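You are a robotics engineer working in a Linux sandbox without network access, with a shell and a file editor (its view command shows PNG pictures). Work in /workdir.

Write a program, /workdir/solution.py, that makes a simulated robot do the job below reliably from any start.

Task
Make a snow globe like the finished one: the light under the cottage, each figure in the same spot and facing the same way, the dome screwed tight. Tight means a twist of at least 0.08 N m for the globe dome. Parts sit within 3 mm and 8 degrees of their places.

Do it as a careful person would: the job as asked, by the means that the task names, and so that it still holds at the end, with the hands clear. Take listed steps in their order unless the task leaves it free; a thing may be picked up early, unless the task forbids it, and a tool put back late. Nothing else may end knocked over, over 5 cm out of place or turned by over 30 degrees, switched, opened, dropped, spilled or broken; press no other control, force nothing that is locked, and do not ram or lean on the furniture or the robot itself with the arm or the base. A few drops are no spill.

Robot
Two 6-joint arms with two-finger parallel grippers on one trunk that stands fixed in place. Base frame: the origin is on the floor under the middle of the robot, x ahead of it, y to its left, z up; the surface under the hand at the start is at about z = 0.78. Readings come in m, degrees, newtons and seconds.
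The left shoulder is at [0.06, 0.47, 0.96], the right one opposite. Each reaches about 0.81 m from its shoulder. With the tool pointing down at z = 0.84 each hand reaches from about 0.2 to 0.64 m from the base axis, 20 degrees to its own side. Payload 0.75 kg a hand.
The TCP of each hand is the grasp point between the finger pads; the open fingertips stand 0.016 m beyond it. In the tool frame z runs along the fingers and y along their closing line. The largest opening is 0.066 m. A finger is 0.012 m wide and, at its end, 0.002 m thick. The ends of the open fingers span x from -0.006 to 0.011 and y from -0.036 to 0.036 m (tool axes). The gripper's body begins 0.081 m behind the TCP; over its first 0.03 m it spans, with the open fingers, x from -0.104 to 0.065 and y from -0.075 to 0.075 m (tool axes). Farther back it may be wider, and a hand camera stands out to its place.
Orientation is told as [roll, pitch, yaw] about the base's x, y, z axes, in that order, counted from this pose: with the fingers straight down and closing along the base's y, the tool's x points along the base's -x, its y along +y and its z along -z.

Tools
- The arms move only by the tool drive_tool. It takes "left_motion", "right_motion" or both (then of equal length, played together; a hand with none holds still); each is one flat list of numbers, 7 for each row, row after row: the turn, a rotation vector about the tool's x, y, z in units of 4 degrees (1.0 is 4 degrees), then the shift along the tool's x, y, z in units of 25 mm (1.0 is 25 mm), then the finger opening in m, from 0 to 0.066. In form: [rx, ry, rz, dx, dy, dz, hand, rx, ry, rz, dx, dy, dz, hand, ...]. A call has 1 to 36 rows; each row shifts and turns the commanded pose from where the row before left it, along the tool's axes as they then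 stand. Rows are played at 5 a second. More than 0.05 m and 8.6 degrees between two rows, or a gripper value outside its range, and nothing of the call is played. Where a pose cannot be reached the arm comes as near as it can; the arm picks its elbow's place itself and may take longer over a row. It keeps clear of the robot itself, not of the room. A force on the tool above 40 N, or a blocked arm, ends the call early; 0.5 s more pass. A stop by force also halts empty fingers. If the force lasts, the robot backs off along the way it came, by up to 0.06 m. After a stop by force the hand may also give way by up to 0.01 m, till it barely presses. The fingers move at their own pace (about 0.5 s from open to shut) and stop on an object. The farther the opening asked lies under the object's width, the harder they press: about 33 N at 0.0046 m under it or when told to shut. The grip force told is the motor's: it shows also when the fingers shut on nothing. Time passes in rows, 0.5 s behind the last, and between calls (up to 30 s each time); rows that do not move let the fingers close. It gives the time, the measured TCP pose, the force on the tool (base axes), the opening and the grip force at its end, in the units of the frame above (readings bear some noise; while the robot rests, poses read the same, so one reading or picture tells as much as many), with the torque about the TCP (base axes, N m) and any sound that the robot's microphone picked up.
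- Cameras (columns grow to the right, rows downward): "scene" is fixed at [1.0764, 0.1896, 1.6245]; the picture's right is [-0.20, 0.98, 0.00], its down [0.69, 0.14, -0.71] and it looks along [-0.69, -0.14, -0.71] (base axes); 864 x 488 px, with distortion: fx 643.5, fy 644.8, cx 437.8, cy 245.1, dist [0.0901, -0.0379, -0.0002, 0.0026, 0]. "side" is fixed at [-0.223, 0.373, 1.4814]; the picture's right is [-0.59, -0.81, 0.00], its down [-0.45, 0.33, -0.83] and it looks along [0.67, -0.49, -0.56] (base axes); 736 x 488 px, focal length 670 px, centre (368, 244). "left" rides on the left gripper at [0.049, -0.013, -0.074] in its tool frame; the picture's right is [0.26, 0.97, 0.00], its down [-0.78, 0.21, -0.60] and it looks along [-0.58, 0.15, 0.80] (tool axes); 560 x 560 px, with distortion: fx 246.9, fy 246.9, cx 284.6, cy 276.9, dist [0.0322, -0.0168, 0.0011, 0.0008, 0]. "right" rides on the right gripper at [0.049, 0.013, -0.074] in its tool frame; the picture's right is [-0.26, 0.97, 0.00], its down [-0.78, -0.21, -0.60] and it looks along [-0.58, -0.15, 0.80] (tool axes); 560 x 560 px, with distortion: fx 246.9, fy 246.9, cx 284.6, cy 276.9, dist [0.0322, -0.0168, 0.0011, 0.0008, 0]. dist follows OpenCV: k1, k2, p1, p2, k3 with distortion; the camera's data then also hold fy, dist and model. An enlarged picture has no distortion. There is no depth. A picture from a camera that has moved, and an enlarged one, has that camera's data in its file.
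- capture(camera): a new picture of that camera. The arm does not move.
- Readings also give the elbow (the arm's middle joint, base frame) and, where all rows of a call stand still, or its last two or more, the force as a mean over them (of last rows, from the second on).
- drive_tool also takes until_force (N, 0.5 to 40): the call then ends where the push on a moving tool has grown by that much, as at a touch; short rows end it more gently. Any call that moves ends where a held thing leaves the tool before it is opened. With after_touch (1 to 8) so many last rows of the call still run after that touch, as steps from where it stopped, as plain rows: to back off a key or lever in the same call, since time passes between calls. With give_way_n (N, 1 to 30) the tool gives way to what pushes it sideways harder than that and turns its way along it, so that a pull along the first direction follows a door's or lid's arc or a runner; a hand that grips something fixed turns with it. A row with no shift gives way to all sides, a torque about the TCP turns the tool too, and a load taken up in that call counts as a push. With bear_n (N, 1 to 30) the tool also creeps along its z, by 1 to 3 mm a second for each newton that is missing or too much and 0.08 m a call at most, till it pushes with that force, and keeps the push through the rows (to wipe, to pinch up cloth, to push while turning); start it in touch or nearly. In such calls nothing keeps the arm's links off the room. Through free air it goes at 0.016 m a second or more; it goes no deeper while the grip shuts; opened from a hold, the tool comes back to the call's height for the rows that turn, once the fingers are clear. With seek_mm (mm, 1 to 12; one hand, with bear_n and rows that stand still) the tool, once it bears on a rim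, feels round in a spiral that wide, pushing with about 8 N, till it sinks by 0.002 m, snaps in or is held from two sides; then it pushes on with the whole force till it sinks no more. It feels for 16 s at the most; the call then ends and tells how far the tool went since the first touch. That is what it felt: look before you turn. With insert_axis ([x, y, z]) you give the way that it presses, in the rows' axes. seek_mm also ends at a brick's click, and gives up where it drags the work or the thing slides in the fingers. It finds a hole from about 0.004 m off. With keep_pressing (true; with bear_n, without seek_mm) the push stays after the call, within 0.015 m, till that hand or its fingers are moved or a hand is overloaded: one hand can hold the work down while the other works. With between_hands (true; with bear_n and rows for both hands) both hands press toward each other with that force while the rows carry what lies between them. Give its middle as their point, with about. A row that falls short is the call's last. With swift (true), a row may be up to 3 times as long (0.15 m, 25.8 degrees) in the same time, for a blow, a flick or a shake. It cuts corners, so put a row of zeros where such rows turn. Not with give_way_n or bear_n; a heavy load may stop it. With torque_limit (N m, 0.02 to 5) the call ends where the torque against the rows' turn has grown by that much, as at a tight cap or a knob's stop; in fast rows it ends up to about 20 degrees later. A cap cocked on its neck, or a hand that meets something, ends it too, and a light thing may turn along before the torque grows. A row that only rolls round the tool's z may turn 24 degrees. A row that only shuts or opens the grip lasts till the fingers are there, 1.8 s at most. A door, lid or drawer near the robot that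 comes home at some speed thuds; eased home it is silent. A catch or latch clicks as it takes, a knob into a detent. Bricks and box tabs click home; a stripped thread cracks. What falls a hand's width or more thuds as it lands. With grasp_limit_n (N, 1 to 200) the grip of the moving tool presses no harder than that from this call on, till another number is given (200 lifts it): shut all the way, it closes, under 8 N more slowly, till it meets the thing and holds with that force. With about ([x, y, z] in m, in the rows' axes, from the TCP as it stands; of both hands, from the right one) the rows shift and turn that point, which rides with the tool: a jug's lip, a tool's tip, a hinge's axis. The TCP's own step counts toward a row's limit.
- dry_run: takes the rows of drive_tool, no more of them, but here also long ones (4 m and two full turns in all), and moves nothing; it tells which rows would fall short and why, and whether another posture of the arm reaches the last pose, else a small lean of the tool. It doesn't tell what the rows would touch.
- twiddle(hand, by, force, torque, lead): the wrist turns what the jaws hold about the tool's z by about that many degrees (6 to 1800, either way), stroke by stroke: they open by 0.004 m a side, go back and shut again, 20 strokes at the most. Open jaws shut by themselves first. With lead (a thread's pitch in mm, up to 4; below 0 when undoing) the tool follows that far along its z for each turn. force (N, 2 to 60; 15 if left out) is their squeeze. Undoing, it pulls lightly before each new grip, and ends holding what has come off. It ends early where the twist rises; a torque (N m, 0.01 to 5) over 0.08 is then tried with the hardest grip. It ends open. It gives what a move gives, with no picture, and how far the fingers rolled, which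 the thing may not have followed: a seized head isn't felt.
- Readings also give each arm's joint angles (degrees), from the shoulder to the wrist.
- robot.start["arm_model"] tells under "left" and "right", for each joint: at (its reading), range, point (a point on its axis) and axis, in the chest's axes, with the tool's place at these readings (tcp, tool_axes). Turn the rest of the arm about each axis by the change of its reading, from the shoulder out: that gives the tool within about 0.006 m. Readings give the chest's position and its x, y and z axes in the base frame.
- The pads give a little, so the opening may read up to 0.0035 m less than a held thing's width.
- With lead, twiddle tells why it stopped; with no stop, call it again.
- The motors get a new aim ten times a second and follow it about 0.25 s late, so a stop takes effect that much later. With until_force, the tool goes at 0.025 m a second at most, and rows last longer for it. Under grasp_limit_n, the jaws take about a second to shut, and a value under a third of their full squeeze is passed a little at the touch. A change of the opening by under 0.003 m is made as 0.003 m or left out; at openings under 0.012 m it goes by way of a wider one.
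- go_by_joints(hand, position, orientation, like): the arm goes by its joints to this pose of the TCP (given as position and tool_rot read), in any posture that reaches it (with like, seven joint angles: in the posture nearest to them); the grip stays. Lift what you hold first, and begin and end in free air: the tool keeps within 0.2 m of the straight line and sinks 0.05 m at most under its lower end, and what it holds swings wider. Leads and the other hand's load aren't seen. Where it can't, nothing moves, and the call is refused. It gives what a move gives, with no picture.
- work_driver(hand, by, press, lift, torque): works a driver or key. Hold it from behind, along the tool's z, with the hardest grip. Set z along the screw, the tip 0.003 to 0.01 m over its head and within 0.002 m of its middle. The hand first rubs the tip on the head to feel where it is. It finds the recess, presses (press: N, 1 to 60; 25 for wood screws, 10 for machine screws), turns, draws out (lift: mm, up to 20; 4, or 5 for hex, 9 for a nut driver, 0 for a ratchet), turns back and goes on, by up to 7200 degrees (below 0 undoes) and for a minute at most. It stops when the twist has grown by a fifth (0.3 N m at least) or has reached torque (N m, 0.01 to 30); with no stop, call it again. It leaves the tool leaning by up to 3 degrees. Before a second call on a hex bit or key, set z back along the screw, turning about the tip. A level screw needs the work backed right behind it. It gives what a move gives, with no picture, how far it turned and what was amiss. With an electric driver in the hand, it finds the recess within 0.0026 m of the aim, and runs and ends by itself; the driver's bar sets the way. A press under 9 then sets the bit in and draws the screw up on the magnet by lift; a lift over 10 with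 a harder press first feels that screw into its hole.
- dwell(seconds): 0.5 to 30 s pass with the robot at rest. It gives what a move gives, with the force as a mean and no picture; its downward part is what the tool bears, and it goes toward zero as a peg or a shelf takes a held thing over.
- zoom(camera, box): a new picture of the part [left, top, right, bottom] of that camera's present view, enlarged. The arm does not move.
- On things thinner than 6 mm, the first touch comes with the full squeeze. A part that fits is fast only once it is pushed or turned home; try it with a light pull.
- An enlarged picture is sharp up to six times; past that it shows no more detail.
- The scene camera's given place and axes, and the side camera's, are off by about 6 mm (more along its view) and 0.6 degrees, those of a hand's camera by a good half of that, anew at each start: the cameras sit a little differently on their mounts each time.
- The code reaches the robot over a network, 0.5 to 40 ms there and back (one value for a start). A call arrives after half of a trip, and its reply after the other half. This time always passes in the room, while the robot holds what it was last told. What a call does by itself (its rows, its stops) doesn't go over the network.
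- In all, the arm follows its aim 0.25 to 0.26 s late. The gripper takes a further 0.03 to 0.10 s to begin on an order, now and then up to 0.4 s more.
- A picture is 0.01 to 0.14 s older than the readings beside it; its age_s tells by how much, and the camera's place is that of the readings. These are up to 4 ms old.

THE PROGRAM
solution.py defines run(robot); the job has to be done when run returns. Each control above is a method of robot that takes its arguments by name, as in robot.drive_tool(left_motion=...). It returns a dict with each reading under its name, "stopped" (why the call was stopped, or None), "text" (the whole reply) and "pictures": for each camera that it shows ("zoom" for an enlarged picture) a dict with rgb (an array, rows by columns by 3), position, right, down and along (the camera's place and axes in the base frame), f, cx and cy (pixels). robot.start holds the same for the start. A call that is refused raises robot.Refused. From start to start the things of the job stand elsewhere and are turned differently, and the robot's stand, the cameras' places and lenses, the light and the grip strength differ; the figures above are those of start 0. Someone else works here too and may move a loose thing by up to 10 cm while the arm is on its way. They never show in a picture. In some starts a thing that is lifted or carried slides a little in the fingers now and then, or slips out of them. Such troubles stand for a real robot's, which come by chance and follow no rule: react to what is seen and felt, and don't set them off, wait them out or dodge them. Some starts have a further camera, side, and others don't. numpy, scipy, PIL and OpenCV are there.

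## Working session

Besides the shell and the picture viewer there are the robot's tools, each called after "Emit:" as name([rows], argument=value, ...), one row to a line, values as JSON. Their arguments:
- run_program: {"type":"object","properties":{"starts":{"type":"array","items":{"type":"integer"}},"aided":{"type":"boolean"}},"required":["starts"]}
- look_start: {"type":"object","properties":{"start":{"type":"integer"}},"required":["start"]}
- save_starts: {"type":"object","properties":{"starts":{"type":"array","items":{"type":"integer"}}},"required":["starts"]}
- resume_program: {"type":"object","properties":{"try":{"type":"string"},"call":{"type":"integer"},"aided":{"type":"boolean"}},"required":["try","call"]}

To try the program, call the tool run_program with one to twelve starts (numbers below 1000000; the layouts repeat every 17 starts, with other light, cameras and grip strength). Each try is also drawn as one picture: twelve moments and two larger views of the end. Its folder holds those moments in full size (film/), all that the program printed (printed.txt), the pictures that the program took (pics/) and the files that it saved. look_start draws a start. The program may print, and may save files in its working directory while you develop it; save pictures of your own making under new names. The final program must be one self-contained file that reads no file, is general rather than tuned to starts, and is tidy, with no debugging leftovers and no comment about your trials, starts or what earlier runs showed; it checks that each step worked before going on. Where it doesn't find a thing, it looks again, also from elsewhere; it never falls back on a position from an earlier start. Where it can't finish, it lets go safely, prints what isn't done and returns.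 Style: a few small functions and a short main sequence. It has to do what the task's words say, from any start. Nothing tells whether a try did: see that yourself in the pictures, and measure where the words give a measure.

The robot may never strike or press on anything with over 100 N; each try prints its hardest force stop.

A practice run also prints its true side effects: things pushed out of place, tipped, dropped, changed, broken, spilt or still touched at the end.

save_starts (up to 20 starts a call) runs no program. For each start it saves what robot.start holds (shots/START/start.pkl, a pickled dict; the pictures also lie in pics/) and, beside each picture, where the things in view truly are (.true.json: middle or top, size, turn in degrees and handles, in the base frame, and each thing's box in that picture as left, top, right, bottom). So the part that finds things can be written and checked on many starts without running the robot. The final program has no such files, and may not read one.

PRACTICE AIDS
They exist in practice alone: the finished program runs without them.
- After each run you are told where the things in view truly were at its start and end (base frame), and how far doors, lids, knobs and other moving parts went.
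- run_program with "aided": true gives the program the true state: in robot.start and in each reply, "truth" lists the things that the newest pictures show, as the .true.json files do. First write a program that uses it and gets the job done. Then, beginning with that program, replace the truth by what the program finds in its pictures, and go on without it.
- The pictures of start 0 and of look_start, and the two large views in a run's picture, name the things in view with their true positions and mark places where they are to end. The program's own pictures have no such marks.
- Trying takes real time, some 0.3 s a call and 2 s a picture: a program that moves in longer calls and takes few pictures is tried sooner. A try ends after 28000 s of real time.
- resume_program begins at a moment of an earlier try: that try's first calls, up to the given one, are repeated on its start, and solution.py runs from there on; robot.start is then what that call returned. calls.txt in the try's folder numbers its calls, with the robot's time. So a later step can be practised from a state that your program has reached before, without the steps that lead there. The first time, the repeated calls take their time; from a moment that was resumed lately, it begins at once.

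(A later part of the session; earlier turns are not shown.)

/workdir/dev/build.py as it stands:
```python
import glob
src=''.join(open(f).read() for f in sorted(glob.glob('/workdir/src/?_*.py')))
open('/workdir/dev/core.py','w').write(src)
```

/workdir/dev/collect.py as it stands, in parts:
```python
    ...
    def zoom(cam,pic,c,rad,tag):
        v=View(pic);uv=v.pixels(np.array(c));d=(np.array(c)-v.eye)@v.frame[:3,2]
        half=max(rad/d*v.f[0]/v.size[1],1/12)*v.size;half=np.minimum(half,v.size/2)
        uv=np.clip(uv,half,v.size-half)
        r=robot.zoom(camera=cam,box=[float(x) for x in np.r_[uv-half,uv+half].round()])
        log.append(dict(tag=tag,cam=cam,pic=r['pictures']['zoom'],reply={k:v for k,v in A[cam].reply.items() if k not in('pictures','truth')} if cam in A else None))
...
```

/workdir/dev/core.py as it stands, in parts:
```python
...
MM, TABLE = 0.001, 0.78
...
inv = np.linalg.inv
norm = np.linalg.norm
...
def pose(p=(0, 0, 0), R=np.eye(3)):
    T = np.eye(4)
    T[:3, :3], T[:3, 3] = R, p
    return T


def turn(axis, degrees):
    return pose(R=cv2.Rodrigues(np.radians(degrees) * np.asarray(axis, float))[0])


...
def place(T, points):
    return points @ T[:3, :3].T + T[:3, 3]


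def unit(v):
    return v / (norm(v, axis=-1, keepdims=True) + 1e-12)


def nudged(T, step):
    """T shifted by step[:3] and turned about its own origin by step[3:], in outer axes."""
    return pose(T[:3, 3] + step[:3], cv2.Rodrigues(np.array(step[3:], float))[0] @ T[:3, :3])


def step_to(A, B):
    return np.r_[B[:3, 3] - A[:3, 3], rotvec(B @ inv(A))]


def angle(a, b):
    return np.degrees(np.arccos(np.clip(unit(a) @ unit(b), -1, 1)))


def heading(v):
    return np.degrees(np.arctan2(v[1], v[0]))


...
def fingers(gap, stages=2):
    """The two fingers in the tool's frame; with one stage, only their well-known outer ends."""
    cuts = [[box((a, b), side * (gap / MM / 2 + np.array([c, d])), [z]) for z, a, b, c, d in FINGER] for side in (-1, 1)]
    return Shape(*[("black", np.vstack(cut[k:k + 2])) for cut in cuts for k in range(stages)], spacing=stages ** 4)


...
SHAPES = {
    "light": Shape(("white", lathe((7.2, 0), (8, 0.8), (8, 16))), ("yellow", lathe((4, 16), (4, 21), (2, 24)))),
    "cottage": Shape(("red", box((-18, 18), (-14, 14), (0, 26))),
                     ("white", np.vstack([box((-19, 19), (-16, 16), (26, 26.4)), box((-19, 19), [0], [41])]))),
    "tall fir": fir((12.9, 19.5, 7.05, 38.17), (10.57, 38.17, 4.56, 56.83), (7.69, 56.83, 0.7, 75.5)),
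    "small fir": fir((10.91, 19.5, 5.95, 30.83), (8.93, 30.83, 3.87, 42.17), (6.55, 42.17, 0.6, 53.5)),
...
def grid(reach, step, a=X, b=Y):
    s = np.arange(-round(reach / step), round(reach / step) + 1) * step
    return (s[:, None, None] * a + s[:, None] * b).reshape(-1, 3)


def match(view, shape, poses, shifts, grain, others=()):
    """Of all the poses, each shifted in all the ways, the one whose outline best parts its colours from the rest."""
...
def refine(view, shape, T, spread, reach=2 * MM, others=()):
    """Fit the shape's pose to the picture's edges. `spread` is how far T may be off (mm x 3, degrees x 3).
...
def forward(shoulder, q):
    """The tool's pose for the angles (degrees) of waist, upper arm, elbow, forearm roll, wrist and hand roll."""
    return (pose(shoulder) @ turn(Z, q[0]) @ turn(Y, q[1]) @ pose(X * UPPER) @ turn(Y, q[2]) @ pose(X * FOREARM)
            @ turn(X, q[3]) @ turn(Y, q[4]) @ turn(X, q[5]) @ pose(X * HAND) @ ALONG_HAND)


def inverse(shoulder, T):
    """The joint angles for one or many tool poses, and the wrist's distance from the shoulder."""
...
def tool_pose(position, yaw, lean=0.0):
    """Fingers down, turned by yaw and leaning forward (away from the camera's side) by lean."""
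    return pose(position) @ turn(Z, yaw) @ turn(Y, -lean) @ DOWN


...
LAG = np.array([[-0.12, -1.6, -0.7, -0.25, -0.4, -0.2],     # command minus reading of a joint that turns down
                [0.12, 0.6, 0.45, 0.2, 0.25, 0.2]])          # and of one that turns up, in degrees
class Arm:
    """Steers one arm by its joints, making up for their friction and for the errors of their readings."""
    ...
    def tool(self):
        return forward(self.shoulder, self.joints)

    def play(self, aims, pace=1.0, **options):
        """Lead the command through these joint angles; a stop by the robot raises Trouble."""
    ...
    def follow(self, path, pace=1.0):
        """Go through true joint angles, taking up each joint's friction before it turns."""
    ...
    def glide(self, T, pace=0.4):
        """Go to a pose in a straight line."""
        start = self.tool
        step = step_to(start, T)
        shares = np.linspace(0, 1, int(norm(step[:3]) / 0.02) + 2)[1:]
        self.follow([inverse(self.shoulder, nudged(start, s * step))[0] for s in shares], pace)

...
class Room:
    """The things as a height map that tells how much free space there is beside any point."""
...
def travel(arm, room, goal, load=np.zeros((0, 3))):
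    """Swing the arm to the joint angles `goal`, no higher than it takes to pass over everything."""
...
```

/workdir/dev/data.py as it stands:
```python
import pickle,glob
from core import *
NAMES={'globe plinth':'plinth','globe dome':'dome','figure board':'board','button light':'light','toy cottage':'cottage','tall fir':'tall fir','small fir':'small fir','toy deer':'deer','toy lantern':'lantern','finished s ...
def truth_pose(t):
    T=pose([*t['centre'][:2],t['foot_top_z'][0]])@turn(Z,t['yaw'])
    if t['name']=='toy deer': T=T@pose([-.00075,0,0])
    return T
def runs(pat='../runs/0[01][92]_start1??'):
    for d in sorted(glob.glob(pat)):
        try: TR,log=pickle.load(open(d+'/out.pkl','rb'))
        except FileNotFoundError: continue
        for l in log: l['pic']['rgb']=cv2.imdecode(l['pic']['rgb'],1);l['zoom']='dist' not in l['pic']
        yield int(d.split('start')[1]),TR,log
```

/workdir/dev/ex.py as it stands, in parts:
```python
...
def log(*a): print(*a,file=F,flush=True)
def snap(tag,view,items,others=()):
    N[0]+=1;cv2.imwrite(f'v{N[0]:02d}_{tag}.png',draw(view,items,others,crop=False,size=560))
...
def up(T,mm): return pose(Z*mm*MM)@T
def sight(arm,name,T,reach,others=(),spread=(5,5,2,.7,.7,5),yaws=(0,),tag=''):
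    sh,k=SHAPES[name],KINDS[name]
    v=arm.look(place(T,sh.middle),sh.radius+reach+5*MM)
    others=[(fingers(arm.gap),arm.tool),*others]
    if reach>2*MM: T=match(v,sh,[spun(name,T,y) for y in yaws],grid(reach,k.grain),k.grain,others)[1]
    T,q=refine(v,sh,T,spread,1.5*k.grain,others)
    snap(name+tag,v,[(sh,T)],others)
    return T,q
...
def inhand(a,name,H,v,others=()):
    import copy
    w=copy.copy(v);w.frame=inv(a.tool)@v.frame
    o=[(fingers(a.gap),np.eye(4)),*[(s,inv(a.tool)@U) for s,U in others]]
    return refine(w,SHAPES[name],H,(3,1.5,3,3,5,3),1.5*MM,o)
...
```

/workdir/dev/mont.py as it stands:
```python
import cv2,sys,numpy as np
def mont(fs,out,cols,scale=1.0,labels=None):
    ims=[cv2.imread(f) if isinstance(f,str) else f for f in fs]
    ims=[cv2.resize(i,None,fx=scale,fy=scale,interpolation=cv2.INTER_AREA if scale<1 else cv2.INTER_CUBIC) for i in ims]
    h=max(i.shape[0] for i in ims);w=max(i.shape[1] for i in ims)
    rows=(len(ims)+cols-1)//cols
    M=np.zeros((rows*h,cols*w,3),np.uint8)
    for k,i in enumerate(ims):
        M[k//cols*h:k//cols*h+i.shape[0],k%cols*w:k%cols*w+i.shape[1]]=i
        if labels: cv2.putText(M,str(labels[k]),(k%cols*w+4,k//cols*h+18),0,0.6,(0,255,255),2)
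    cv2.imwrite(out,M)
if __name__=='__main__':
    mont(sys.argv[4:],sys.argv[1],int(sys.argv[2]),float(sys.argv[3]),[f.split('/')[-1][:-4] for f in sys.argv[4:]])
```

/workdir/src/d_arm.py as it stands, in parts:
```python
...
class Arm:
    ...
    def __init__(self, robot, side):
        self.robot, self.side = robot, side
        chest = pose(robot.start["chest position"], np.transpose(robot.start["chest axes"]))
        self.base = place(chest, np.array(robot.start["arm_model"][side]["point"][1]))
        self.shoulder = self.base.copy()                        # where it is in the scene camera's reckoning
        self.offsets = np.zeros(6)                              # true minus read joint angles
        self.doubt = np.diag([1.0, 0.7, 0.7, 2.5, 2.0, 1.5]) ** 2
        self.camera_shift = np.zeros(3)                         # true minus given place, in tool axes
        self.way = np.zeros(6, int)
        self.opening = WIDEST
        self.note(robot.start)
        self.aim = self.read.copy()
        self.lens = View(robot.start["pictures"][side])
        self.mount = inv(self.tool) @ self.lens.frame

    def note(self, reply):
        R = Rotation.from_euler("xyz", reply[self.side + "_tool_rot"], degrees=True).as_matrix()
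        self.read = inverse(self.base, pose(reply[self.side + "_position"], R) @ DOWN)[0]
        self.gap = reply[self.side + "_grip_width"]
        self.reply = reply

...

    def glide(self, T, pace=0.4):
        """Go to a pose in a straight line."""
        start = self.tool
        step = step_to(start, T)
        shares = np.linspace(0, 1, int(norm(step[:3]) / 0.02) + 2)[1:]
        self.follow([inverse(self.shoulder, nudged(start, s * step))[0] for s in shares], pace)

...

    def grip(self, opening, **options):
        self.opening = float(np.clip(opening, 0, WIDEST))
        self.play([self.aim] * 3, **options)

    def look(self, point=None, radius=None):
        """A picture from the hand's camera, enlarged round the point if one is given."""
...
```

```bash
cd /workdir; d=$(ls -d runs/* | tail -1); echo $d; sed 's/  */ /g; s/-0.00/0/g; s/0\.00/0/g' $d/log.txt
```

```text
runs/015_start106
0 t 4.1 aim [-0.10 0.80 0.37 -0.33 -0.42 0.07] read [0 0 0 0 0 0] j [0 0 0 0 0 0 0] p [0 0 0] F [0.8, 2.9, 6.4]
still t 4.9 aim [-0.10 0.80 0.37 -0.33 -0.42 0.07] read [0 0.04 -0.04 0 0.09 0] j [0 0 0 0 0 0 0] p [-0.14 -0.01 -0.20] F [0.1, 1.9, 7.2]
still t 5.6 aim [-0.10 0.80 0.37 -0.33 -0.42 0.07] read [0 0.04 0.01 0 0.05 0] j [0 0 0 0.10 0 0 0] p [-0.28 -0.02 -0.40] F [1.1, 1.0, 6.6]
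still t 6.4 aim [-0.10 0.80 0.37 -0.33 -0.42 0.07] read [-0.01 0.09 -0.02 0 0.03 -0.01] j [ 0 0 0 0.10 0 -0.10 0] p [-0.06 -0.08 -0.60] F [1.3, 0.7, 5.6]
upper+ t 7.1 aim [-0.10 0.88 0.37 -0.33 -0.42 0.07] read [-0.02 0.14 -0.01 0.01 -0.02 -0.03] j [ 0 0 0 0.20 0 -0.20 0] p [ 0.01 -0.14 -0.90] F [1.8, 2.0, 6.1]
upper+ t 7.8 aim [-0.10 0.96 0.37 -0.33 -0.42 0.07] read [ 0.01 0.17 0.18 0 -0.35 0.01] j [ 0 0.10 0 0.30 0 -0.40 -0.10] p [-0.08 0.06 -1.90] F [0.7, 2.4, 6.7]
upper+ t 8.6 aim [-0.10 1.04 0.37 -0.33 -0.42 0.07] read [0 0.16 0.24 0 -0.40 0] j [ 0 0.10 0 0.30 0 -0.50 -0.10] p [-0.28 -0.02 -2.10] F [1.6, 2.6, 7.0]
upper+ t 9.3 aim [-0.10 1.12 0.37 -0.33 -0.42 0.07] read [-0.03 0.62 0.21 0.01 -0.34 -0.04] j [ 0 0.50 0 0.30 0 -0.50 -0.10] p [-0.83 -0.21 -5.40] F [-6.0, -4.6, 0.1]
upper+ t 10.1 aim [-0.10 1.20 0.37 -0.33 -0.42 0.07] read [-0.04 0.65 0.20 0.01 -0.35 -0.05] j [ 0 0.50 0 0.30 0 -0.40 -0.10] p [-0.76 -0.28 -5.50] F [-3.8, -2.9, 2.2]
upper+ t 10.8 aim [-0.10 1.28 0.37 -0.33 -0.42 0.07] read [-0.04 0.63 0.25 0.02 -0.38 -0.05] j [-0.10 0.60 0 0.30 0 -0.40 -0.10] p [-0.90 -0.29 -5.60] F [-2.4, -2.1, 4.4]
upper+ t 11.5 aim [-0.10 1.36 0.37 -0.33 -0.42 0.07] read [-0.04 0.76 0.23 0.02 -0.38 -0.05] j [-0.10 0.70 0 0.30 0 -0.50 -0.10] p [-0.90 -0.29 -6.40] F [-1.2, -0.4, 4.1]
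upper+ t 12.3 aim [-0.10 1.44 0.37 -0.33 -0.42 0.07] read [-0.04 0.77 0.23 0.02 -0.40 -0.05] j [-0.10 0.70 0 0.30 0 -0.50 -0.10] p [-0.90 -0.29 -6.50] F [3.0, 2.7, 5.8]
upper+ t 13.0 aim [-0.10 1.52 0.37 -0.33 -0.42 0.07] read [-0.06 0.78 0.26 0.02 -0.44 -0.07] j [-0.10 0.70 0 0.40 0 -0.60 -0.10] p [-0.96 -0.37 -6.70] F [2.0, 2.3, 5.5]
upper+ t 13.8 aim [-0.10 1.60 0.37 -0.33 -0.42 0.07] read [-0.07 0.91 0.31 0.02 -0.32 -0.08] j [-0.10 0.80 0 0.40 0 -0.40 -0.10] p [-1.81 -0.44 -8.00] F [-4.8, -2.5, 1.7]
upper+ t 14.5 aim [-0.10 1.68 0.37 -0.33 -0.42 0.07] read [-0.07 0.93 0.33 0.02 -0.35 -0.08] j [-0.10 0.90 0 0.40 0 -0.40 -0.10] p [-1.81 -0.44 -8.20] F [-6.3, -4.6, 0.5]
upper+ t 15.2 aim [-0.10 1.76 0.37 -0.33 -0.42 0.07] read [-0.06 0.99 0.28 0.02 -0.27 -0.07] j [-0.10 0.90 0 0.40 0 -0.40 -0.10] p [-1.88 -0.37 -8.50] F [-4.5, -3.4, 2.7]
elbow+ t 16.0 aim [-0.10 1.76 0.49 -0.33 -0.42 0.07] read [-0.07 1.00 0.31 0.02 -0.31 -0.08] j [-0.10 1.00 0 0.40 0 -0.40 -0.10] p [-1.95 -0.45 -8.70] F [-4.6, -2.6, 3.4]
elbow+ t 16.7 aim [-0.10 1.76 0.61 -0.33 -0.42 0.07] read [-0.07 1.07 0.35 0.06 -0.42 -0.21] j [-0.10 1.00 0 0.40 0 -0.50 -0.20] p [-1.88 -0.37 -9.30] F [1.3, 2.0, 6.8]
elbow+ t 17.5 aim [-0.10 1.76 0.73 -0.33 -0.42 0.07] read [-0.03 1.18 0.36 -0.10 -0.34 -0.06] j [-0.10 1.10 0 0.50 0 -0.40 -0.20] p [ -2.37 -0.49 -10.20] F [-2.9, -1.2, 2.0]
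elbow+ t 18.2 aim [-0.10 1.76 0.85 -0.33 -0.42 0.07] read [-0.04 1.17 0.41 -0.10 -0.38 -0.06] j [-0.10 1.10 0 0.50 0 -0.40 -0.20] p [ -2.51 -0.50 -10.40] F [1.5, 3.3, 2.7]
elbow+ t 18.9 aim [-0.10 1.76 0.97 -0.33 -0.42 0.07] read [-0.01 1.22 0.75 -0.11 -0.36 -0.03] j [-0.10 1.10 0 0.80 0 -0.40 -0.20] p [ -4.73 -0.33 -12.50] F [3.0, 3.1, 4.6]
elbow+ t 19.7 aim [-0.10 1.76 1.09 -0.33 -0.42 0.07] read [-0.02 1.20 0.81 -0.11 -0.41 -0.04] j [-0.10 1.10 0 0.90 0 -0.40 -0.20] p [ -4.93 -0.42 -12.70] F [2.8, 3.1, 4.7]
elbow+ t 20.4 aim [-0.10 1.76 1.21 -0.33 -0.42 0.07] read [-0.04 1.18 0.95 -0.10 -0.33 -0.06] j [-0.10 1.10 0 1.00 0 -0.30 -0.20] p [ -6.06 -0.51 -13.30] F [-1.3, -0.9, 1.8]
elbow+ t 21.2 aim [-0.10 1.76 1.33 -0.33 -0.42 0.07] read [-0.05 1.21 0.93 -0.10 -0.24 -0.08] j [-0.10 1.20 0 1.00 0 -0.30 -0.20] p [ -6.26 -0.60 -13.50] F [2.2, 0.8, 3.0]
elbow+ t 21.9 aim [-0.10 1.76 1.45 -0.33 -0.42 0.07] read [-0.04 1.20 0.99 -0.10 -0.29 -0.07] j [-0.10 1.20 0 1.00 0 -0.30 -0.20] p [ -6.48 -0.55 -13.70] F [1.6, 2.0, 4.8]
elbow+ t 22.7 aim [-0.10 1.76 1.57 -0.33 -0.42 0.07] read [-0.05 1.26 1.26 -0.10 -0.22 -0.07] j [-0.10 1.20 0 1.40 0 -0.30 -0.20] p [ -8.47 -0.58 -15.60] F [2.7, 4.0, 3.9]
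elbow+ t 23.4 aim [-0.10 1.76 1.69 -0.33 -0.42 0.07] read [-0.04 1.22 1.41 -0.10 -0.33 -0.07] j [-0.10 1.20 0 1.40 0 -0.30 -0.20] p [ -8.97 -0.55 -16.00] F [3.0, 2.2, 3.5]
elbow+ t 24.1 aim [-0.10 1.76 1.81 -0.33 -0.42 0.07] read [-0.05 1.22 1.59 -0.10 -0.30 -0.07] j [-0.10 1.20 0 1.60 -0.10 -0.30 -0.20] p [-10.17 -0.58 -16.90] F [4.5, 3.0, 4.3]
waist+ t 24.9 aim [-0.04 1.76 1.81 -0.33 -0.42 0.07] read [-0.06 1.22 1.63 -0.07 -0.35 -0.21] j [-0.10 1.20 0 1.60 -0.10 -0.30 -0.20] p [-10.31 -0.59 -17.10] F [3.4, 2.9, 4.1]
waist+ t 25.6 aim [ 0.02 1.76 1.81 -0.33 -0.42 0.07] read [-0.06 1.20 1.70 -0.10 -0.40 -0.09] j [-0.10 1.20 0 1.70 -0.10 -0.40 -0.10] p [-10.52 -0.68 -17.30] F [5.2, 3.0, 4.6]
waist+ t 26.4 aim [ 0.08 1.76 1.81 -0.33 -0.42 0.07] read [-0.07 1.28 1.61 -0.09 -0.29 -0.10] j [-0.10 1.20 0 1.70 -0.10 -0.40 -0.10] p [-10.44 -0.74 -17.50] F [3.7, 2.1, 2.6]
waist+ t 27.1 aim [ 0.14 1.76 1.81 -0.33 -0.42 0.07] read [-0.06 1.28 1.63 -0.10 -0.32 -0.09] j [-0.10 1.20 0 1.70 -0.10 -0.40 -0.10] p [-10.52 -0.68 -17.60] F [3.5, 1.6, 3.4]
waist+ t 27.8 aim [ 0.20 1.76 1.81 -0.33 -0.42 0.07] read [-0.05 1.27 1.70 -0.10 -0.37 -0.08] j [-0.10 1.20 0 1.80 -0.10 -0.40 -0.10] p [-10.73 -0.63 -17.80] F [3.7, 1.6, 3.3]
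waist+ t 28.6 aim [ 0.26 1.76 1.81 -0.33 -0.42 0.07] read [ 0.05 1.28 1.68 -0.10 -0.36 -0.08] j [ 0 1.20 0 1.80 -0.10 -0.40 -0.10] p [-10.65 0.09 -17.80] F [-0.9, -2.2, 0.9]
waist+ t 29.3 aim [ 0.32 1.76 1.81 -0.33 -0.42 0.07] read [ 0.05 1.29 1.69 -0.10 -0.38 -0.08] j [ 0 1.20 0 1.80 -0.10 -0.40 -0.10] p [-10.65 0.09 -17.90] F [-1.7, -2.1, 1.0]
waist+ t 30.1 aim [ 0.38 1.76 1.81 -0.33 -0.42 0.07] read [ 0.10 1.33 1.61 -0.09 -0.24 -0.13] j [ 0.10 1.20 0 1.80 -0.10 -0.40 -0.10] p [-10.69 0.51 -17.90] F [-3.9, -4.8, 1.3]
wrist+ t 30.8 aim [ 0.38 1.76 1.81 -0.33 -0.27 0.07] read [ 0.17 1.30 1.65 -0.11 -0.26 -0.06] j [ 0.10 1.20 0 1.80 -0.10 -0.40 -0.10] p [-10.87 0.92 -17.90] F [-3.4, -5.2, 0.2]
wrist+ t 31.5 aim [ 0.38 1.76 1.81 -0.33 -0.12 0.07] read [ 0.18 1.30 1.68 -0.11 -0.28 -0.04] j [ 0.10 1.20 0 1.80 -0.10 -0.40 -0.10] p [-10.94 0.99 -18.00] F [0.9, -0.5, 2.1]
wrist+ t 32.3 aim [ 0.38 1.76 1.81 -0.33 0.03 0.07] read [ 0.19 1.30 1.70 -0.11 -0.30 -0.03] j [ 0.20 1.20 0 1.80 -0.20 -0.40 -0.10] p [-11.02 1.05 -18.10] F [1.6, -0.5, 1.7]
wrist+ t 33.0 aim [ 0.38 1.76 1.81 -0.33 0.18 0.07] read [ 0.19 1.35 1.67 -0.11 0.28 -0.03] j [ 0.20 1.20 0 1.80 -0.20 0.20 -0.10] p [-12.86 1.04 -18.70] F [-3.3, -4.3, -0.5]
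wrist+ t 33.8 aim [ 0.38 1.76 1.81 -0.33 0.33 0.07] read [ 0.20 1.34 1.69 -0.12 0.28 -0.02] j [ 0.20 1.20 0 1.80 -0.20 0.20 -0.10] p [-12.94 1.10 -18.70] F [-3.3, -3.9, 0.5]
wrist+ t 34.5 aim [ 0.38 1.76 1.81 -0.33 0.48 0.07] read [ 0.21 1.34 1.71 -0.12 0.25 -0.01] j [ 0.20 1.30 0 1.80 -0.20 0.20 -0.10] p [-13.01 1.17 -18.80] F [0.9, 1.4, 1.5]
wrist+ t 35.2 aim [ 0.38 1.76 1.81 -0.33 0.63 0.07] read [ 0.20 1.32 1.77 -0.12 0.31 -0.02] j [ 0.20 1.30 0 1.90 -0.20 0.20 -0.10] p [-13.58 1.12 -19.00] F [4.9, 3.1, 3.0]
wrist+ t 36.0 aim [ 0.38 1.76 1.81 -0.33 0.78 0.07] read [ 0.23 1.33 1.79 -0.13 0.88 0.02] j [ 0.20 1.30 0 1.90 -0.20 0.80 -0.10] p [-15.65 1.30 -19.60] F [-7.4, -6.5, -0.3]
wrist+ t 36.7 aim [ 0.38 1.76 1.81 -0.33 0.93 0.07] read [ 0.23 1.33 1.79 -0.13 0.88 0.02] j [ 0.20 1.30 0 1.90 -0.20 0.80 -0.10] p [-15.65 1.30 -19.60] F [-2.8, -3.0, -0.2]
wrist+ t 37.5 aim [ 0.38 1.76 1.81 -0.33 1.08 0.07] read [ 0.24 1.34 1.78 -0.13 0.88 0.03] j [ 0.20 1.30 0 1.90 -0.20 0.80 -0.10] p [-15.59 1.37 -19.60] F [-2.5, -2.9, 0.2]
wrist- t 38.2 aim [ 0.38 1.76 1.81 -0.33 0.93 0.07] read [ 0.25 1.33 1.79 -0.13 0.88 0.05] j [ 0.20 1.30 0 1.80 -0.20 0.80 -0.10] p [-15.66 1.44 -19.60] F [-1.7, -2.1, 0.3]
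wrist- t 39.0 aim [ 0.38 1.76 1.81 -0.33 0.78 0.07] read [ 0.25 1.38 1.71 -0.13 1.01 0.05] j [ 0.20 1.30 0 1.80 -0.20 0.90 -0.10] p [-15.66 1.44 -19.60] F [-5.3, -5.7, -0.6]
wrist- t 39.7 aim [ 0.38 1.76 1.81 -0.33 0.63 0.07] read [ 0.25 1.35 1.76 -0.13 0.89 0.05] j [ 0.20 1.30 0 1.80 -0.20 0.90 -0.10] p [-15.52 1.45 -19.60] F [-6.4, -4.6, 0.1]
wrist- t 40.4 aim [ 0.38 1.76 1.81 -0.33 0.48 0.07] read [ 0.28 1.39 1.70 -0.03 0.91 0.10] j [ 0.20 1.30 0 1.80 0.10 0.90 -0.10] p [-15.28 1.90 -19.60] F [-4.1, -2.4, 2.3]
wrist- t 41.2 aim [ 0.38 1.76 1.81 -0.33 0.33 0.07] read [ 0.24 1.40 1.69 0.12 0.91 -0.05] j [ 0.20 1.30 0 1.80 0.10 0.90 -0.10] p [-15.21 1.97 -19.60] F [-2.9, -2.3, 2.6]
wrist- t 41.9 aim [ 0.38 1.76 1.81 -0.33 0.18 0.07] read [ 0.28 1.33 1.76 -0.14 0.51 0.08] j [ 0.20 1.30 0 1.80 -0.10 0.50 -0.10] p [-14.19 1.63 -19.20] F [2.8, 1.2, 4.7]
wrist- t 42.6 aim [ 0.38 1.76 1.81 -0.33 0.03 0.07] read [ 0.34 1.34 1.76 -0.27 0.39 0.13] j [ 0.20 1.30 0 1.80 -0.20 0.40 -0.10] p [-13.84 1.73 -19.20] F [-0.4, -0.7, 3.1]
wrist- t 43.4 aim [ 0.38 1.76 1.81 -0.33 -0.12 0.07] read [ 0.29 1.37 1.77 0.03 0.36 -0.13] j [ 0.20 1.30 0 1.80 0 0.30 -0.20] p [-13.80 2.09 -19.40] F [-4.3, -2.1, 2.1]
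wrist- t 44.1 aim [ 0.38 1.76 1.81 -0.33 -0.27 0.07] read [ 0.29 1.39 1.74 0.03 0.37 -0.13] j [ 0.20 1.30 0 1.80 0 0.30 -0.20] p [-13.66 2.10 -19.40] F [-3.4, -1.1, 3.0]
wrist- t 44.9 aim [ 0.38 1.76 1.81 -0.33 -0.42 0.07] read [ 0.27 1.38 1.76 0.15 -0.24 -0.14] j [ 0.20 1.30 0 1.80 0.10 -0.20 -0.20] p [-11.69 2.27 -19.00] F [0.6, 0.5, 2.1]
```

```bash
cd /workdir; cat > solution.py <<'E'
import sys
sys.path.insert(0,'/workdir/dev')
from ex import *
def run(robot):
    A={h:Arm(robot,h) for h in('left','right')}
    a=A['right'];MID=LAG.mean(0)
    for P in ([.30,-.2,.88],[.45,-.15,.88]):
        T=tool_pose(P,40,15)
        a.follow([inverse(a.shoulder,up(T,40))[0]]);a.glide(T)
        p0=a.tool[:3,3].copy();rad=unit((p0-a.shoulder)*[1,1,0]);out=unit(p0-a.shoulder);tan=np.cross(Z,rad);B=np.c_[out,tan,np.cross(out,tan)]
        p=lambda:(a.tool[:3,3]-p0)/MM@B
        jr=lambda:np.array(a.reply['right_joint angles'])[[0,1,3,4,5,6]]
        def stats(tag,fn,n=8):
            r=[];j=[]
            for k in range(n): fn();r.append(p());j.append(jr())
            r=np.array(r);log(tag,'out',r[:,0],'tan',r[:,1].std().round(2),'arc',r[:,2].std().round(2),'jstd',np.std(j,0))
        def B_(): a.glide(up(T,10));a.glide(T)
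        stats('glide',B_)
        q=a.read.copy();park=q+MID
        for sgn in (1,-1):
            def E_():
                far=park+[0,0,-sgn*1.6,0,0,0];near=park.copy();near[2]=q[2]+LAG[int(sgn>0),2]
                a.play([far,far,(far+near)/2,near,near])
            stats(f'elbow{sgn}',E_)
        def W_():
            far=park+[-.7,0,0,0,0,0];near=park+[.12,0,0,0,0,0]
            a.play([far,far,near,near])
        stats('waist',W_,6)
        res=[]
        for d in (.1,-.1,.2,-.2,.1,-.1,.3,-.3,.15,-.15,.05,-.05):
            a.play([a.read+MID]);r0=p();aim=a.aim.copy();aim[2]=a.read[2]+d+LAG[int(d>0),2]
            want=(forward(a.shoulder,a.read+[0,0,d,0,0,0])-a.tool)[:3,3]/MM@B[:,0]
            a.play([aim,aim]);res.append([want,(p()-r0)[0]])
        log('elbow steps want',np.array(res)[:,0]);log('            got ',np.array(res)[:,1])
        res=[]
        for k in range(8):
            a.glide(up(T,10));a.glide(T);r=p();a.play([a.read+MID]);r0=p()
            aim=a.aim.copy();aim[1]=a.read[1]+.6+LAG[1,1];a.play([aim,aim]);res.append([*(r0-r),*(p()-r0)])
        log('park, then shoulder only');log(np.array(res).T)
E
```

```text
(no output)
```

Emit:
run_program(starts=[106], aided=true)

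```text
start 106: the program ran to its end; ended at 229 s after 192 calls; force stops 0; side effects: none; picture: runs/016_start106/film.png
truly, at the start (base frame, m): globe plinth middle [0.38, -0.177, 0.798], turned -93.0 degrees; button light middle [0.461, -0.064, 0.792], turned 61.0 degrees; toy cottage middle [0.368, 0.146, 0.8], turned -46.0 degrees; tall fir middle [0.502, -0.263, 0.818], turned -57.0 degrees; small fir middle [0.513, -0.187, 0.807], turned 140.0 degrees; toy deer middle [0.332, 0.012, 0.81], turned -89.0 degrees; toy lantern middle [0.401, 0.069, 0.819], turned -89.0 degrees; globe dome middle [0.334, -0.36, 0.85], turned 131.0 degrees; figure board middle [0.367, 0.013, 0.788], turned -89.0 degrees; fox card middle [0.579, 0.227, 0.781], turned -48.0 degrees; frosted paper sprig middle [0.604, 0.251, 0.78], turned 45.0 degrees; clear wrapper middle [0.587, -0.078, 0.785], its own corners [[0.553, -0.074, 0.78], [0.561, -0.099, 0.78], [0.62, -0.075, 0.78], [0.615, -0.061, 0.781]], 72% lying open; paper deer cutout middle [0.627, 0.232, 0.781], turned 23.0 degrees; paper hat cutout middle [0.576, 0.328, 0.781], turned 101.0 degrees; paper baubles cutout middle [0.627, 0.307, 0.782], turned -131.0 degrees; plywood sledge shape middle [0.611, 0.342, 0.783], turned 70.0 degrees
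truly, at the end (base frame, m): globe plinth middle [0.38, -0.177, 0.798], turned -93.0 degrees; button light middle [0.461, -0.064, 0.792], turned 61.0 degrees; toy cottage middle [0.368, 0.146, 0.8], turned -46.0 degrees; tall fir middle [0.502, -0.263, 0.818], turned -57.0 degrees; small fir middle [0.513, -0.187, 0.807], turned 140.0 degrees; toy deer middle [0.332, 0.012, 0.81], turned -89.0 degrees; toy lantern middle [0.401, 0.069, 0.819], turned -89.0 degrees; globe dome middle [0.334, -0.36, 0.85], turned 131.0 degrees; clear wrapper middle [0.587, -0.078, 0.785], its own corners [[0.553, -0.074, 0.78], [0.561, -0.099, 0.78], [0.62, -0.075, 0.78], [0.615, -0.061, 0.781]], 72% lying open; paste spatula middle [0.676, -0.156, 0.787], turned -147.0 degrees; figure board middle [0.367, 0.013, 0.788], turned -89.0 degrees; fine paintbrush middle [0.65, -0.1, 0.783], turned 23.0 degrees; small sorting dish middle [0.625, -0.34, 0.793], turned -90.0 degrees; flat paintbrush middle [0.559, -0.45, 0.785], turned -82.0 degrees; soft dusting brush middle [0.524, -0.46, 0.785], turned -87.0 degrees; snow paint jar lid middle [0.73, -0.35, 0.838], turned -130.0 degrees
```

```bash
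cd /workdir; d=$(ls -d runs/* | tail -1); echo $d; sed 's/  */ /g; s/-0.00/0/g; s/0\.00/0/g' $d/log.txt
```

```text
runs/016_start106
glide out [0.82 0.36 1.46 2.06 0.51 0.90 0.73 1.30] tan 0.39 arc 0.56 jstd [0.04 0.05 0.17 0.19 0.22 0.23]
elbow1 out [1.25 2.34 1.27 2.05 0.88 0.87 0.57 1.53] tan 0.44 arc 0.54 jstd [0.11 0.05 0.09 0.12 0.05 0.33]
elbow-1 out [3.76 2.88 2.47 3.36 5.00 4.45 3.99 3.26] tan 0.29 arc 1.2 jstd [0.05 0.04 0.18 0.09 0.08 0.21]
waist out [3.32 3.20 3.03 3.85 3.71 3.63] tan 0.43 arc 0.33 jstd [0.09 0.04 0.05 0.07 0.07 0.11]
elbow steps want [-0.52 0.52 -1.03 1.02 -0.50 0.50 -1.48 1.47 -0.72 0.72 -0.23 0.23]
 got [-0.09 2.43 -0.87 5.29 -0.65 3.04 -0.11 4.55 -0.30 5.11 -0.12 2.91]
park, then shoulder only
[[ 0.11 -0.11 0.15 -0.92 0.01 0.19 0.11 -0.19]
 [-0.22 -0.50 -0.02 -0.38 -0.01 -0.09 -0.30 -0.63]
 [ 0.43 0.69 0.65 0.11 0.62 0.76 0.74 0.37]
 [ 0.30 0.53 0.41 0.61 -0.03 0.24 0.47 0.30]
 [-0.33 -0.65 0.08 0.62 -0.40 -0.19 -0.13 -0.21]
 [-3.11 -1.62 -2.88 -0.99 -1.95 -2.81 -2.87 -1.78]]
glide out [ 0.02 0.54 0.57 -0.27 -0.98 -0.04 0.61 -1.16] tan 0.63 arc 0.48 jstd [0.07 0.11 0.18 0.10 0.13 0.10]
elbow1 out [-1.35 -2.12 -3.12 -2.65 -1.76 -0.56 -0.31 -0.50] tan 0.47 arc 2.11 jstd [0.05 0.05 0.35 0.12 0.23 0.11]
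elbow-1 out [ 0.10 0.86 0.62 0.62 0.32 -0.09 0.31 1.25] tan 0.36 arc 0.71 jstd [0 0 0.14 0.15 0.11 0.13]
waist out [0.72 0.78 0.79 0.66 0.56 0.46] tan 0.64 arc 0.11 jstd [0.09 0 0 0.11 0 0.19]
elbow steps want [-0.46 0.46 -0.89 0.87 -0.42 0.41 -1.21 1.19 -0.57 0.57 -0.18 0.18]
 got [ 0.34 4.02 0 4.58 -0.29 3.50 -0.12 4.69 -0.26 3.88 -0.71 3.17]
park, then shoulder only
[[-0.45 -0.68 0.44 -0.57 -0.71 -0.37 1.02 -0.26]
 [ 0.61 0.23 0.22 0.38 0.30 0.39 -0.07 0.55]
 [ 1.14 0.50 2.60 0.62 1.10 0.25 3.19 0.37]
 [ 0.12 0.18 0.80 0.26 0.27 0.38 0.07 0.04]
 [-0.26 -0.18 0 -0.32 -0.10 -0.31 0.03 -0.40]
 [-3.83 -3.82 -5.14 -4.21 -4.01 -4.09 -7.88 -3.23]]
```

```bash
cd /workdir; python3 - <<'E'
import re
s=open('src/d_arm.py').read()
a=s.index('    def glide(');b=s.index('    def grip(')
s=s[:a]+'''    def glide(self, *stops, pace=0.4):
        """Go through these poses in straight lines."""
        path, start = [], self.tool
        for T in stops:
            T = pose(self.trim) @ T
            step = step_to(start, T)
            shares = np.linspace(0, 1, int(norm(step[:3]) / 0.02) + 2)[1:]
            path += [inverse(self.shoulder, nudged(start, s * step))[0] for s in shares]
            start = T
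        self.follow(path, pace)

    def alight(self, T, within, tries=5, hop=6 * MM):
        """Come down to a pose in free air, again and again until the tool rests near enough to it."""
        for _ in range(tries):
            self.glide(pose(hop * Z) @ T, T, pace=0.15)
            miss = (T - self.tool)[:3, 3]
            self.trim = (self.trim + 0.6 * miss).clip(-6 * MM, 6 * MM)
            if norm(miss * [1, 1, 0.6]) < within:
                return

'''+s[b:]
s=s.replace("        self.way = np.zeros(6, int)\n","        self.way = np.zeros(6, int)\n        self.trim = np.zeros(3)                                 # how far beyond a pose it has to aim\n")
open('src/d_arm.py','w').write(s)
E
python3 dev/build.py
cat > solution.py <<'E'
import sys
sys.path.insert(0,'/workdir/dev')
from ex import *
def tr(robot,tag):
    r=robot.capture(camera='scene');log('   TRUTH',tag,[(t['name'][6:],t['centre'],t['yaw'],t['tilt']) for t in r['truth'] if t['name'] in('globe dome','globe plinth')])
def said(a,r):
    t=a.reply['time'];a.note(r);log(round(r['time']-t,1),'stopped:',r['stopped'],'|',[l for l in r['text'].split('\n') if not l.startswith(('left','right_','time','chest'))],'z',a.tool[2,3].round(4),r['right_ft_force'],r['right_torque'],'roll',a.read[5].round(1))
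def run(robot):
    a,th=start(robot)
    sh=SHAPES['dome'];T=th['dome']
    T=pose(T[:3,3]);G=tool_pose([0,0,.136],heading(T[:3,3]-a.shoulder))
    a.opening=.05
    travel(a,Room(th),inverse(a.shoulder,up(T@G,35))[0])
    T,q=sight(a,'dome',T,.02,spread=(5,5,2,.7,.7,.01));log('seen',q,(T-th['dome'])[:3,3]/MM)
    a.alight(up(T@G,25),1.5*MM);T,q=sight(a,'dome',T,.003,spread=(5,5,2,.7,.7,.01));log('seen',q,(T-th['dome'])[:3,3]/MM)
    a.alight(T@G,1.*MM);log('at',step_to(a.tool,T@G)*[1e3,1e3,1e3,57,57,57],'trim',a.trim/MM)
    H=inv(a.tool)@T
    a.grip(0,grasp_limit_n=30);log('gap',a.gap,a.reply['right_finger_force'])
    a.glide(up(a.tool,50),pace=.2)
    v=a.look(place(a.tool@H,sh.middle),sh.radius+.01);H2,q=inhand(a,'dome',H,v);snap('inhand',v,[(sh,a.tool@H2)],[(fingers(a.gap),a.tool)])
    log('inhand',round(q,2),step_to(H,H2)*[1e3,1e3,1e3,57,57,57],a.gap);H=H2
    del th['dome']
    c=th['plinth'][:3,3];yaw=heading(c-a.shoulder)
    def goal(mm):
        R=tool_pose([0,0,0],yaw)@H;R=turn(unit(np.cross(R[:3,2],Z)),angle(R[:3,2],Z))@R
        return pose(place(th['plinth'],Z*(25+mm)*MM),R[:3,:3])@inv(H)
    travel(a,Room(th),inverse(a.shoulder,goal(40))[0],place(H,sh.corners[::9]))
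    def both_(tag):
        nonlocal H
        v=a.look(place(th['plinth'],Z*.03),.09);o=[(fingers(a.gap),a.tool),(sh,a.tool@H)]
        T=match(v,SHAPES['plinth'],[th['plinth']],grid(8*MM,2*MM),1.5*MM,o)[1]
        T,q=refine(v,SHAPES['plinth'],T,(4,4,3,1.5,1.5,3),2.5*MM,o);th['plinth']=T
        H,q2=inhand(a,'dome',H,v,[(SHAPES['plinth'],T)]);snap('both'+tag,v,[(SHAPES['plinth'],T),(sh,a.tool@H)],o[:1])
        rel=inv(T)@a.tool@H;log(' both',tag,round(q,2),round(q2,2),'rel',rel[:3,3]/MM,'tilt',rel[:2,2]*57)
    both_('a');a.alight(goal(18),1*MM);both_('b');a.alight(goal(15),.7*MM);both_('c')
    for mm in (9,6,3,0,-3):
        a.glide(goal(mm),pace=.1);log(mm,(a.tool-goal(0))[:3,3]/MM,a.reply['right_ft_force'],a.reply['text'].count('sound'))
    both_('d');tr(robot,'pressed')
    a.aim=a.aim;a.glide(a.tool);a.grip(.04);tr(robot,'released')
    for k in range(6):
        r=robot.twiddle(hand='right',by=180,lead=2,torque=.15,force=25);said(a,r);tr(robot,k)
E
```

```text
(no output)
```

Emit:
run_program(starts=[106], aided=true)

```text
start 106: the program ran to its end; ended at 82 s after 55 calls; force stops 0; side effects: none; picture: runs/017_start106/film.png
truly, at the start (base frame, m): globe plinth middle [0.38, -0.177, 0.798], turned -93.0 degrees; button light middle [0.461, -0.064, 0.792], turned 61.0 degrees; toy cottage middle [0.368, 0.146, 0.8], turned -46.0 degrees; tall fir middle [0.502, -0.263, 0.818], turned -57.0 degrees; small fir middle [0.513, -0.187, 0.807], turned 140.0 degrees; toy deer middle [0.332, 0.012, 0.81], turned -89.0 degrees; toy lantern middle [0.401, 0.069, 0.819], turned -89.0 degrees; globe dome middle [0.334, -0.36, 0.85], turned 131.0 degrees; figure board middle [0.367, 0.013, 0.788], turned -89.0 degrees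; fox card middle [0.579, 0.227, 0.781], turned -48.0 degrees; frosted paper sprig middle [0.604, 0.251, 0.78], turned 45.0 degrees; clear wrapper middle [0.587, -0.078, 0.785], its own corners [[0.553, -0.074, 0.78], [0.561, -0.099, 0.78], [0.62, -0.075, 0.78], [0.615, -0.061, 0.781]], 72% lying open; paper deer cutout middle [0.627, 0.232, 0.781], turned 23.0 degrees; paper hat cutout middle [0.576, 0.328, 0.781], turned 101.0 degrees; paper baubles cutout middle [0.627, 0.307, 0.782], turned -131.0 degrees; plywood sledge shape middle [0.611, 0.342, 0.783], turned 70.0 degrees
truly, at the end (base frame, m): globe plinth middle [0.38, -0.177, 0.798], turned -93.0 degrees; button light middle [0.461, -0.064, 0.792], turned 61.0 degrees; toy cottage middle [0.368, 0.146, 0.8], turned -46.0 degrees; tall fir middle [0.502, -0.263, 0.818], turned -57.0 degrees; small fir middle [0.513, -0.187, 0.807], turned 140.0 degrees; toy deer middle [0.332, 0.012, 0.81], turned -89.0 degrees; toy lantern middle [0.401, 0.069, 0.819], turned -89.0 degrees; globe dome middle [0.39, -0.16, 0.882], turned 151.0 degrees; figure board middle [0.367, 0.013, 0.788], turned -89.0 degrees; clear wrapper middle [0.587, -0.078, 0.785], its own corners [[0.553, -0.074, 0.78], [0.561, -0.099, 0.78], [0.62, -0.075, 0.78], [0.615, -0.061, 0.781]], 72% lying open; paste spatula middle [0.676, -0.156, 0.787], turned -147.0 degrees; fine paintbrush middle [0.65, -0.1, 0.783], turned 23.0 degrees; small sorting dish middle [0.625, -0.34, 0.793], turned -90.0 degrees; soft dusting brush middle [0.524, -0.46, 0.785], turned -87.0 degrees; flat paintbrush middle [0.559, -0.45, 0.785], turned -82.0 degrees; greeting card middle [0.58, 0.58, 0.78], turned -84.0 degrees
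```

```bash
cd /workdir; d=$(ls -d runs/* | tail -1); echo $d; sed 's/  */ /g; s/-0.00/0/g' $d/log.txt; python3 dev/mont.py dev/m1.png 4 0.7 $d/v0[3-9]*.png
```

```text
runs/017_start106
camera [1.83 5.66 0.25]
plinth 0.7191728272203515 [ 2.96 0.92 0.12 -0.03 0.02 -1.33] [ 0.00 0.26 0.12 0.40 -1.56 0.04]
plinth 0.6886497768200185 [-0.65 -0.28 -0.20 0.11 -0.14 0.01] [ 0.02 0.23 0.11 0.43 -1.38 0.04]
seen 0.6625037375874621 [ 4.04 -2.18 -2.15]
seen 0.6603461405049044 [ 3.92 -1.68 -2.14]
at [ 0.32 -0.51 1.32 -0.25 -0.19 0.11] trim [ 0.32 -0.51 1.17]
gap 0.0245 32.8
inhand 0.56 [ 0.78 0.94 -1.76 -0.45 0.06 -0.26] 0.0245
 both a 0.0 0.49 rel [ 1.22 -5.36 64.39] tilt [0.11 0.30]
 both b 0.21 0.6 rel [-2.57 3.89 41.19] tilt [-0.27 -1.59]
 both c 0.0 0.57 rel [ 5.05 -6.01 39.75] tilt [ 0.58 -1.38]
9 [1.58 0.61 9.84] [-11.0, -10.8, -2.3] 0
6 [-0.13 1.00 8.45] [14.7, 13.1, 2.5] 0
3 [0.18 1.40 8.28] [-0.5, 3.1, 12.2] 0
0 [0.26 3.79 7.02] [5.1, 9.5, 17.0] 0
-3 [-0.15 4.69 6.25] [1.5, 6.5, 15.9] 0
 both d 0.23 0.24 rel [-5.52 2.85 33.14] tilt [ 2.14 -3.17]
 TRUTH pressed [('plinth', [0.38, -0.177, 0.798], -93.0, 0), ('dome', [0.384, -0.169, 0.886], 151.0, 1)]
 TRUTH released [('plinth', [0.38, -0.177, 0.798], -93.0, 0), ('dome', [0.39, -0.16, 0.882], 151.0, 9)]
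3.0 stopped: the jaws are shut, and hold nothing | ['fingers rolled: 0.0', 'strokes: 0', 'stopped: the jaws are shut, and hold nothing'] z 0.9444 [6.3, 5.9, 1.0] [-0.23, 0.14, 0.0] roll -0.5
 TRUTH 0 [('plinth', [0.38, -0.177, 0.798], -93.0, 0), ('dome', [0.39, -0.16, 0.882], 151.0, 9)]
2.1 stopped: the jaws are shut, and hold nothing | ['fingers rolled: 0.0', 'strokes: 0', 'stopped: the jaws are shut, and hold nothing'] z 0.9443 [5.7, 5.0, 1.4] [-0.2, 0.15, 0.01] roll -0.5
 TRUTH 1 [('plinth', [0.38, -0.177, 0.798], -93.0, 0), ('dome', [0.39, -0.16, 0.882], 151.0, 9)]
2.1 stopped: the jaws are shut, and hold nothing | ['fingers rolled: 0.0', 'strokes: 0', 'stopped: the jaws are shut, and hold nothing'] z 0.9443 [4.4, 4.6, 0.9] [-0.18, 0.1, 0.06] roll -0.5
 TRUTH 2 [('plinth', [0.38, -0.177, 0.798], -93.0, 0), ('dome', [0.39, -0.16, 0.882], 151.0, 9)]
2.0 stopped: the jaws are shut, and hold nothing | ['fingers rolled: 0.0', 'strokes: 0', 'stopped: the jaws are shut, and hold nothing'] z 0.9443 [4.3, 3.7, 1.0] [-0.16, 0.11, 0.01] roll -0.5
 TRUTH 3 [('plinth', [0.38, -0.177, 0.798], -93.0, 0), ('dome', [0.39, -0.16, 0.882], 151.0, 9)]
2.2 stopped: the jaws are shut, and hold nothing | ['fingers rolled: 0.0', 'strokes: 0', 'stopped: the jaws are shut, and hold nothing'] z 0.9443 [3.8, 3.4, -0.2] [-0.11, 0.09, 0.01] roll -0.5
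 TRUTH 4 [('plinth', [0.38, -0.177, 0.798], -93.0, 0), ('dome', [0.39, -0.16, 0.882], 151.0, 9)]
2.0 stopped: the jaws are shut, and hold nothing | ['fingers rolled: 0.0', 'strokes: 0', 'stopped: the jaws are shut, and hold nothing'] z 0.9444 [3.1, 2.8, -0.1] [-0.13, 0.03, 0.03] roll -0.6
 TRUTH 5 [('plinth', [0.38, -0.177, 0.798], -93.0, 0), ('dome', [0.39, -0.16, 0.882], 151.0, 9)]
```

View /workdir/dev/m1.png

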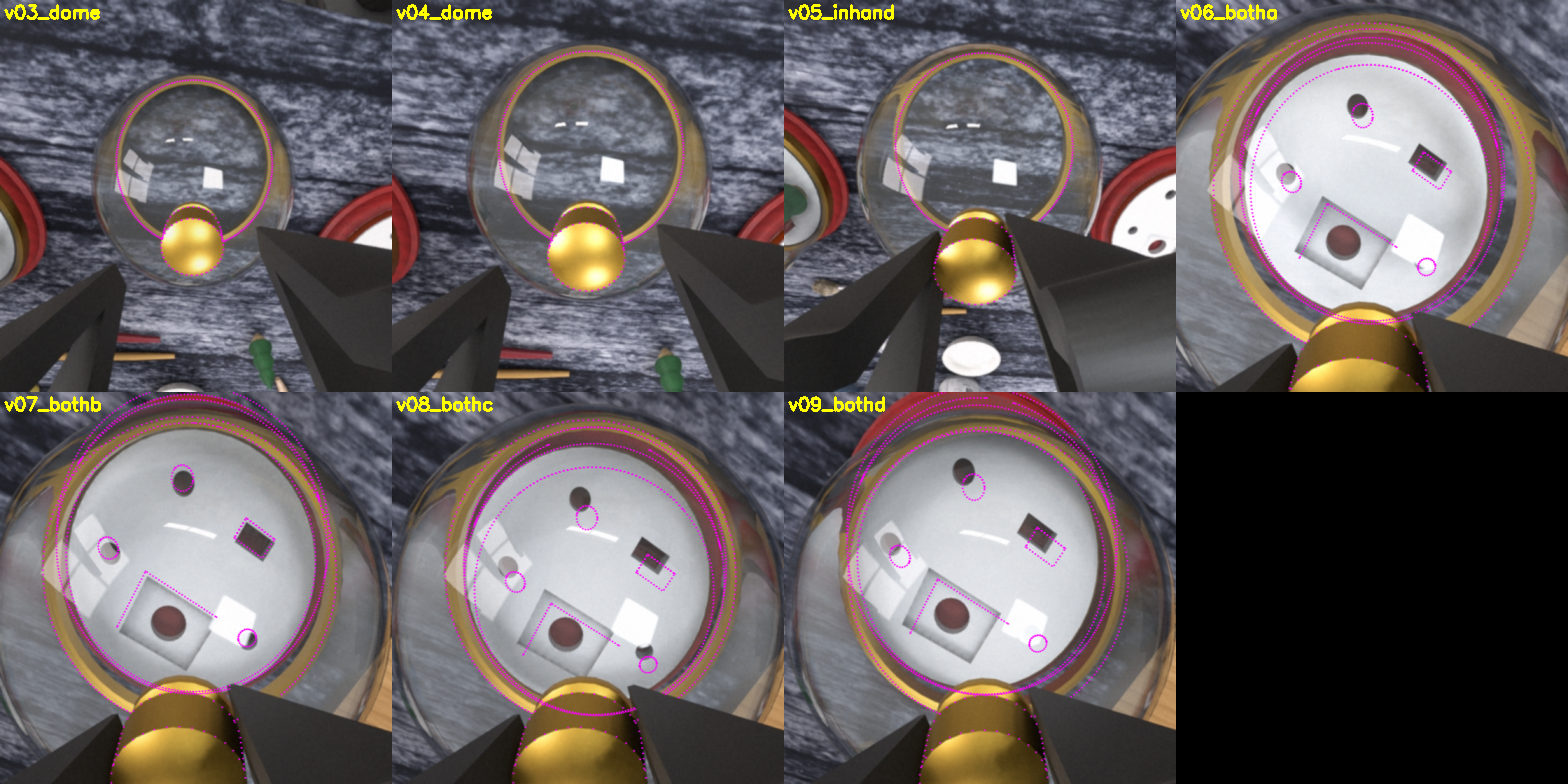

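```bash
cd /workdir; d=runs/017_start106; ls $d/pics | head -60 | tr '\n' ' '; cat > dev/t12.py <<'E'
import sys,glob
from core import *
from dv import *
np.set_printoptions(precision=2,suppress=True,linewidth=170)
fs=sorted(glob.glob('../runs/017_start106/pics/*zoom.png'))
print(fs)
mont([fs[-7],fs[-6],fs[-4],fs[-2]],'m1.png',2,1.4)
E
cd dev; python3 t12.py
```

```text
000_left.json 000_left.png 000_right.json 000_right.png 000_scene.json 000_scene.png 000_side.json 000_side.png 004_scene.json 004_scene.png 008_zoom.json 008_zoom.png 010_zoom.json 010_zoom.png 012_zoom.json 012_zoom.png 014_zoom.json 014_zoom.png 015_zoom.json 015_zoom.png 016_zoom.json 016_zoom.png 019_zoom.json 019_zoom.png 021_zoom.json 021_zoom.png 026_zoom.json 026_zoom.png 029_zoom.json 029_zoom.png 033_zoom.json 033_zoom.png 041_zoom.json 041_zoom.png 049_zoom.json 049_zoom.png 050_scene.json 050_scene.png 053_scene.json 053_scene.png 055_scene.json 055_scene.png 057_scene.json 057_scene.png 059_scene.json 059_scene.png 061_scene.json 061_scene.png 063_scene.json 063_scene.png 065_scene.json 065_scene.png ['../runs/017_start106/pics/008_zoom.png', '../runs/017_start106/pics/010_zoom.png', '../runs/017_start106/pics/012_zoom.png', '../runs/017_start106/pics/014_zoom.png', '../runs/017_start106/pics/015_zoom.png', '../runs/017_start106/pics/016_zoom.png', '../runs/017_start106/pics/019_zoom.png', '../runs/017_start106/pics/021_zoom.png', '../runs/017_start106/pics/026_zoom.png', '../runs/017_start106/pics/029_zoom.png', '../runs/017_start106/pics/033_zoom.png', '../runs/017_start106/pics/041_zoom.png', '../runs/017_start106/pics/049_zoom.png']
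```

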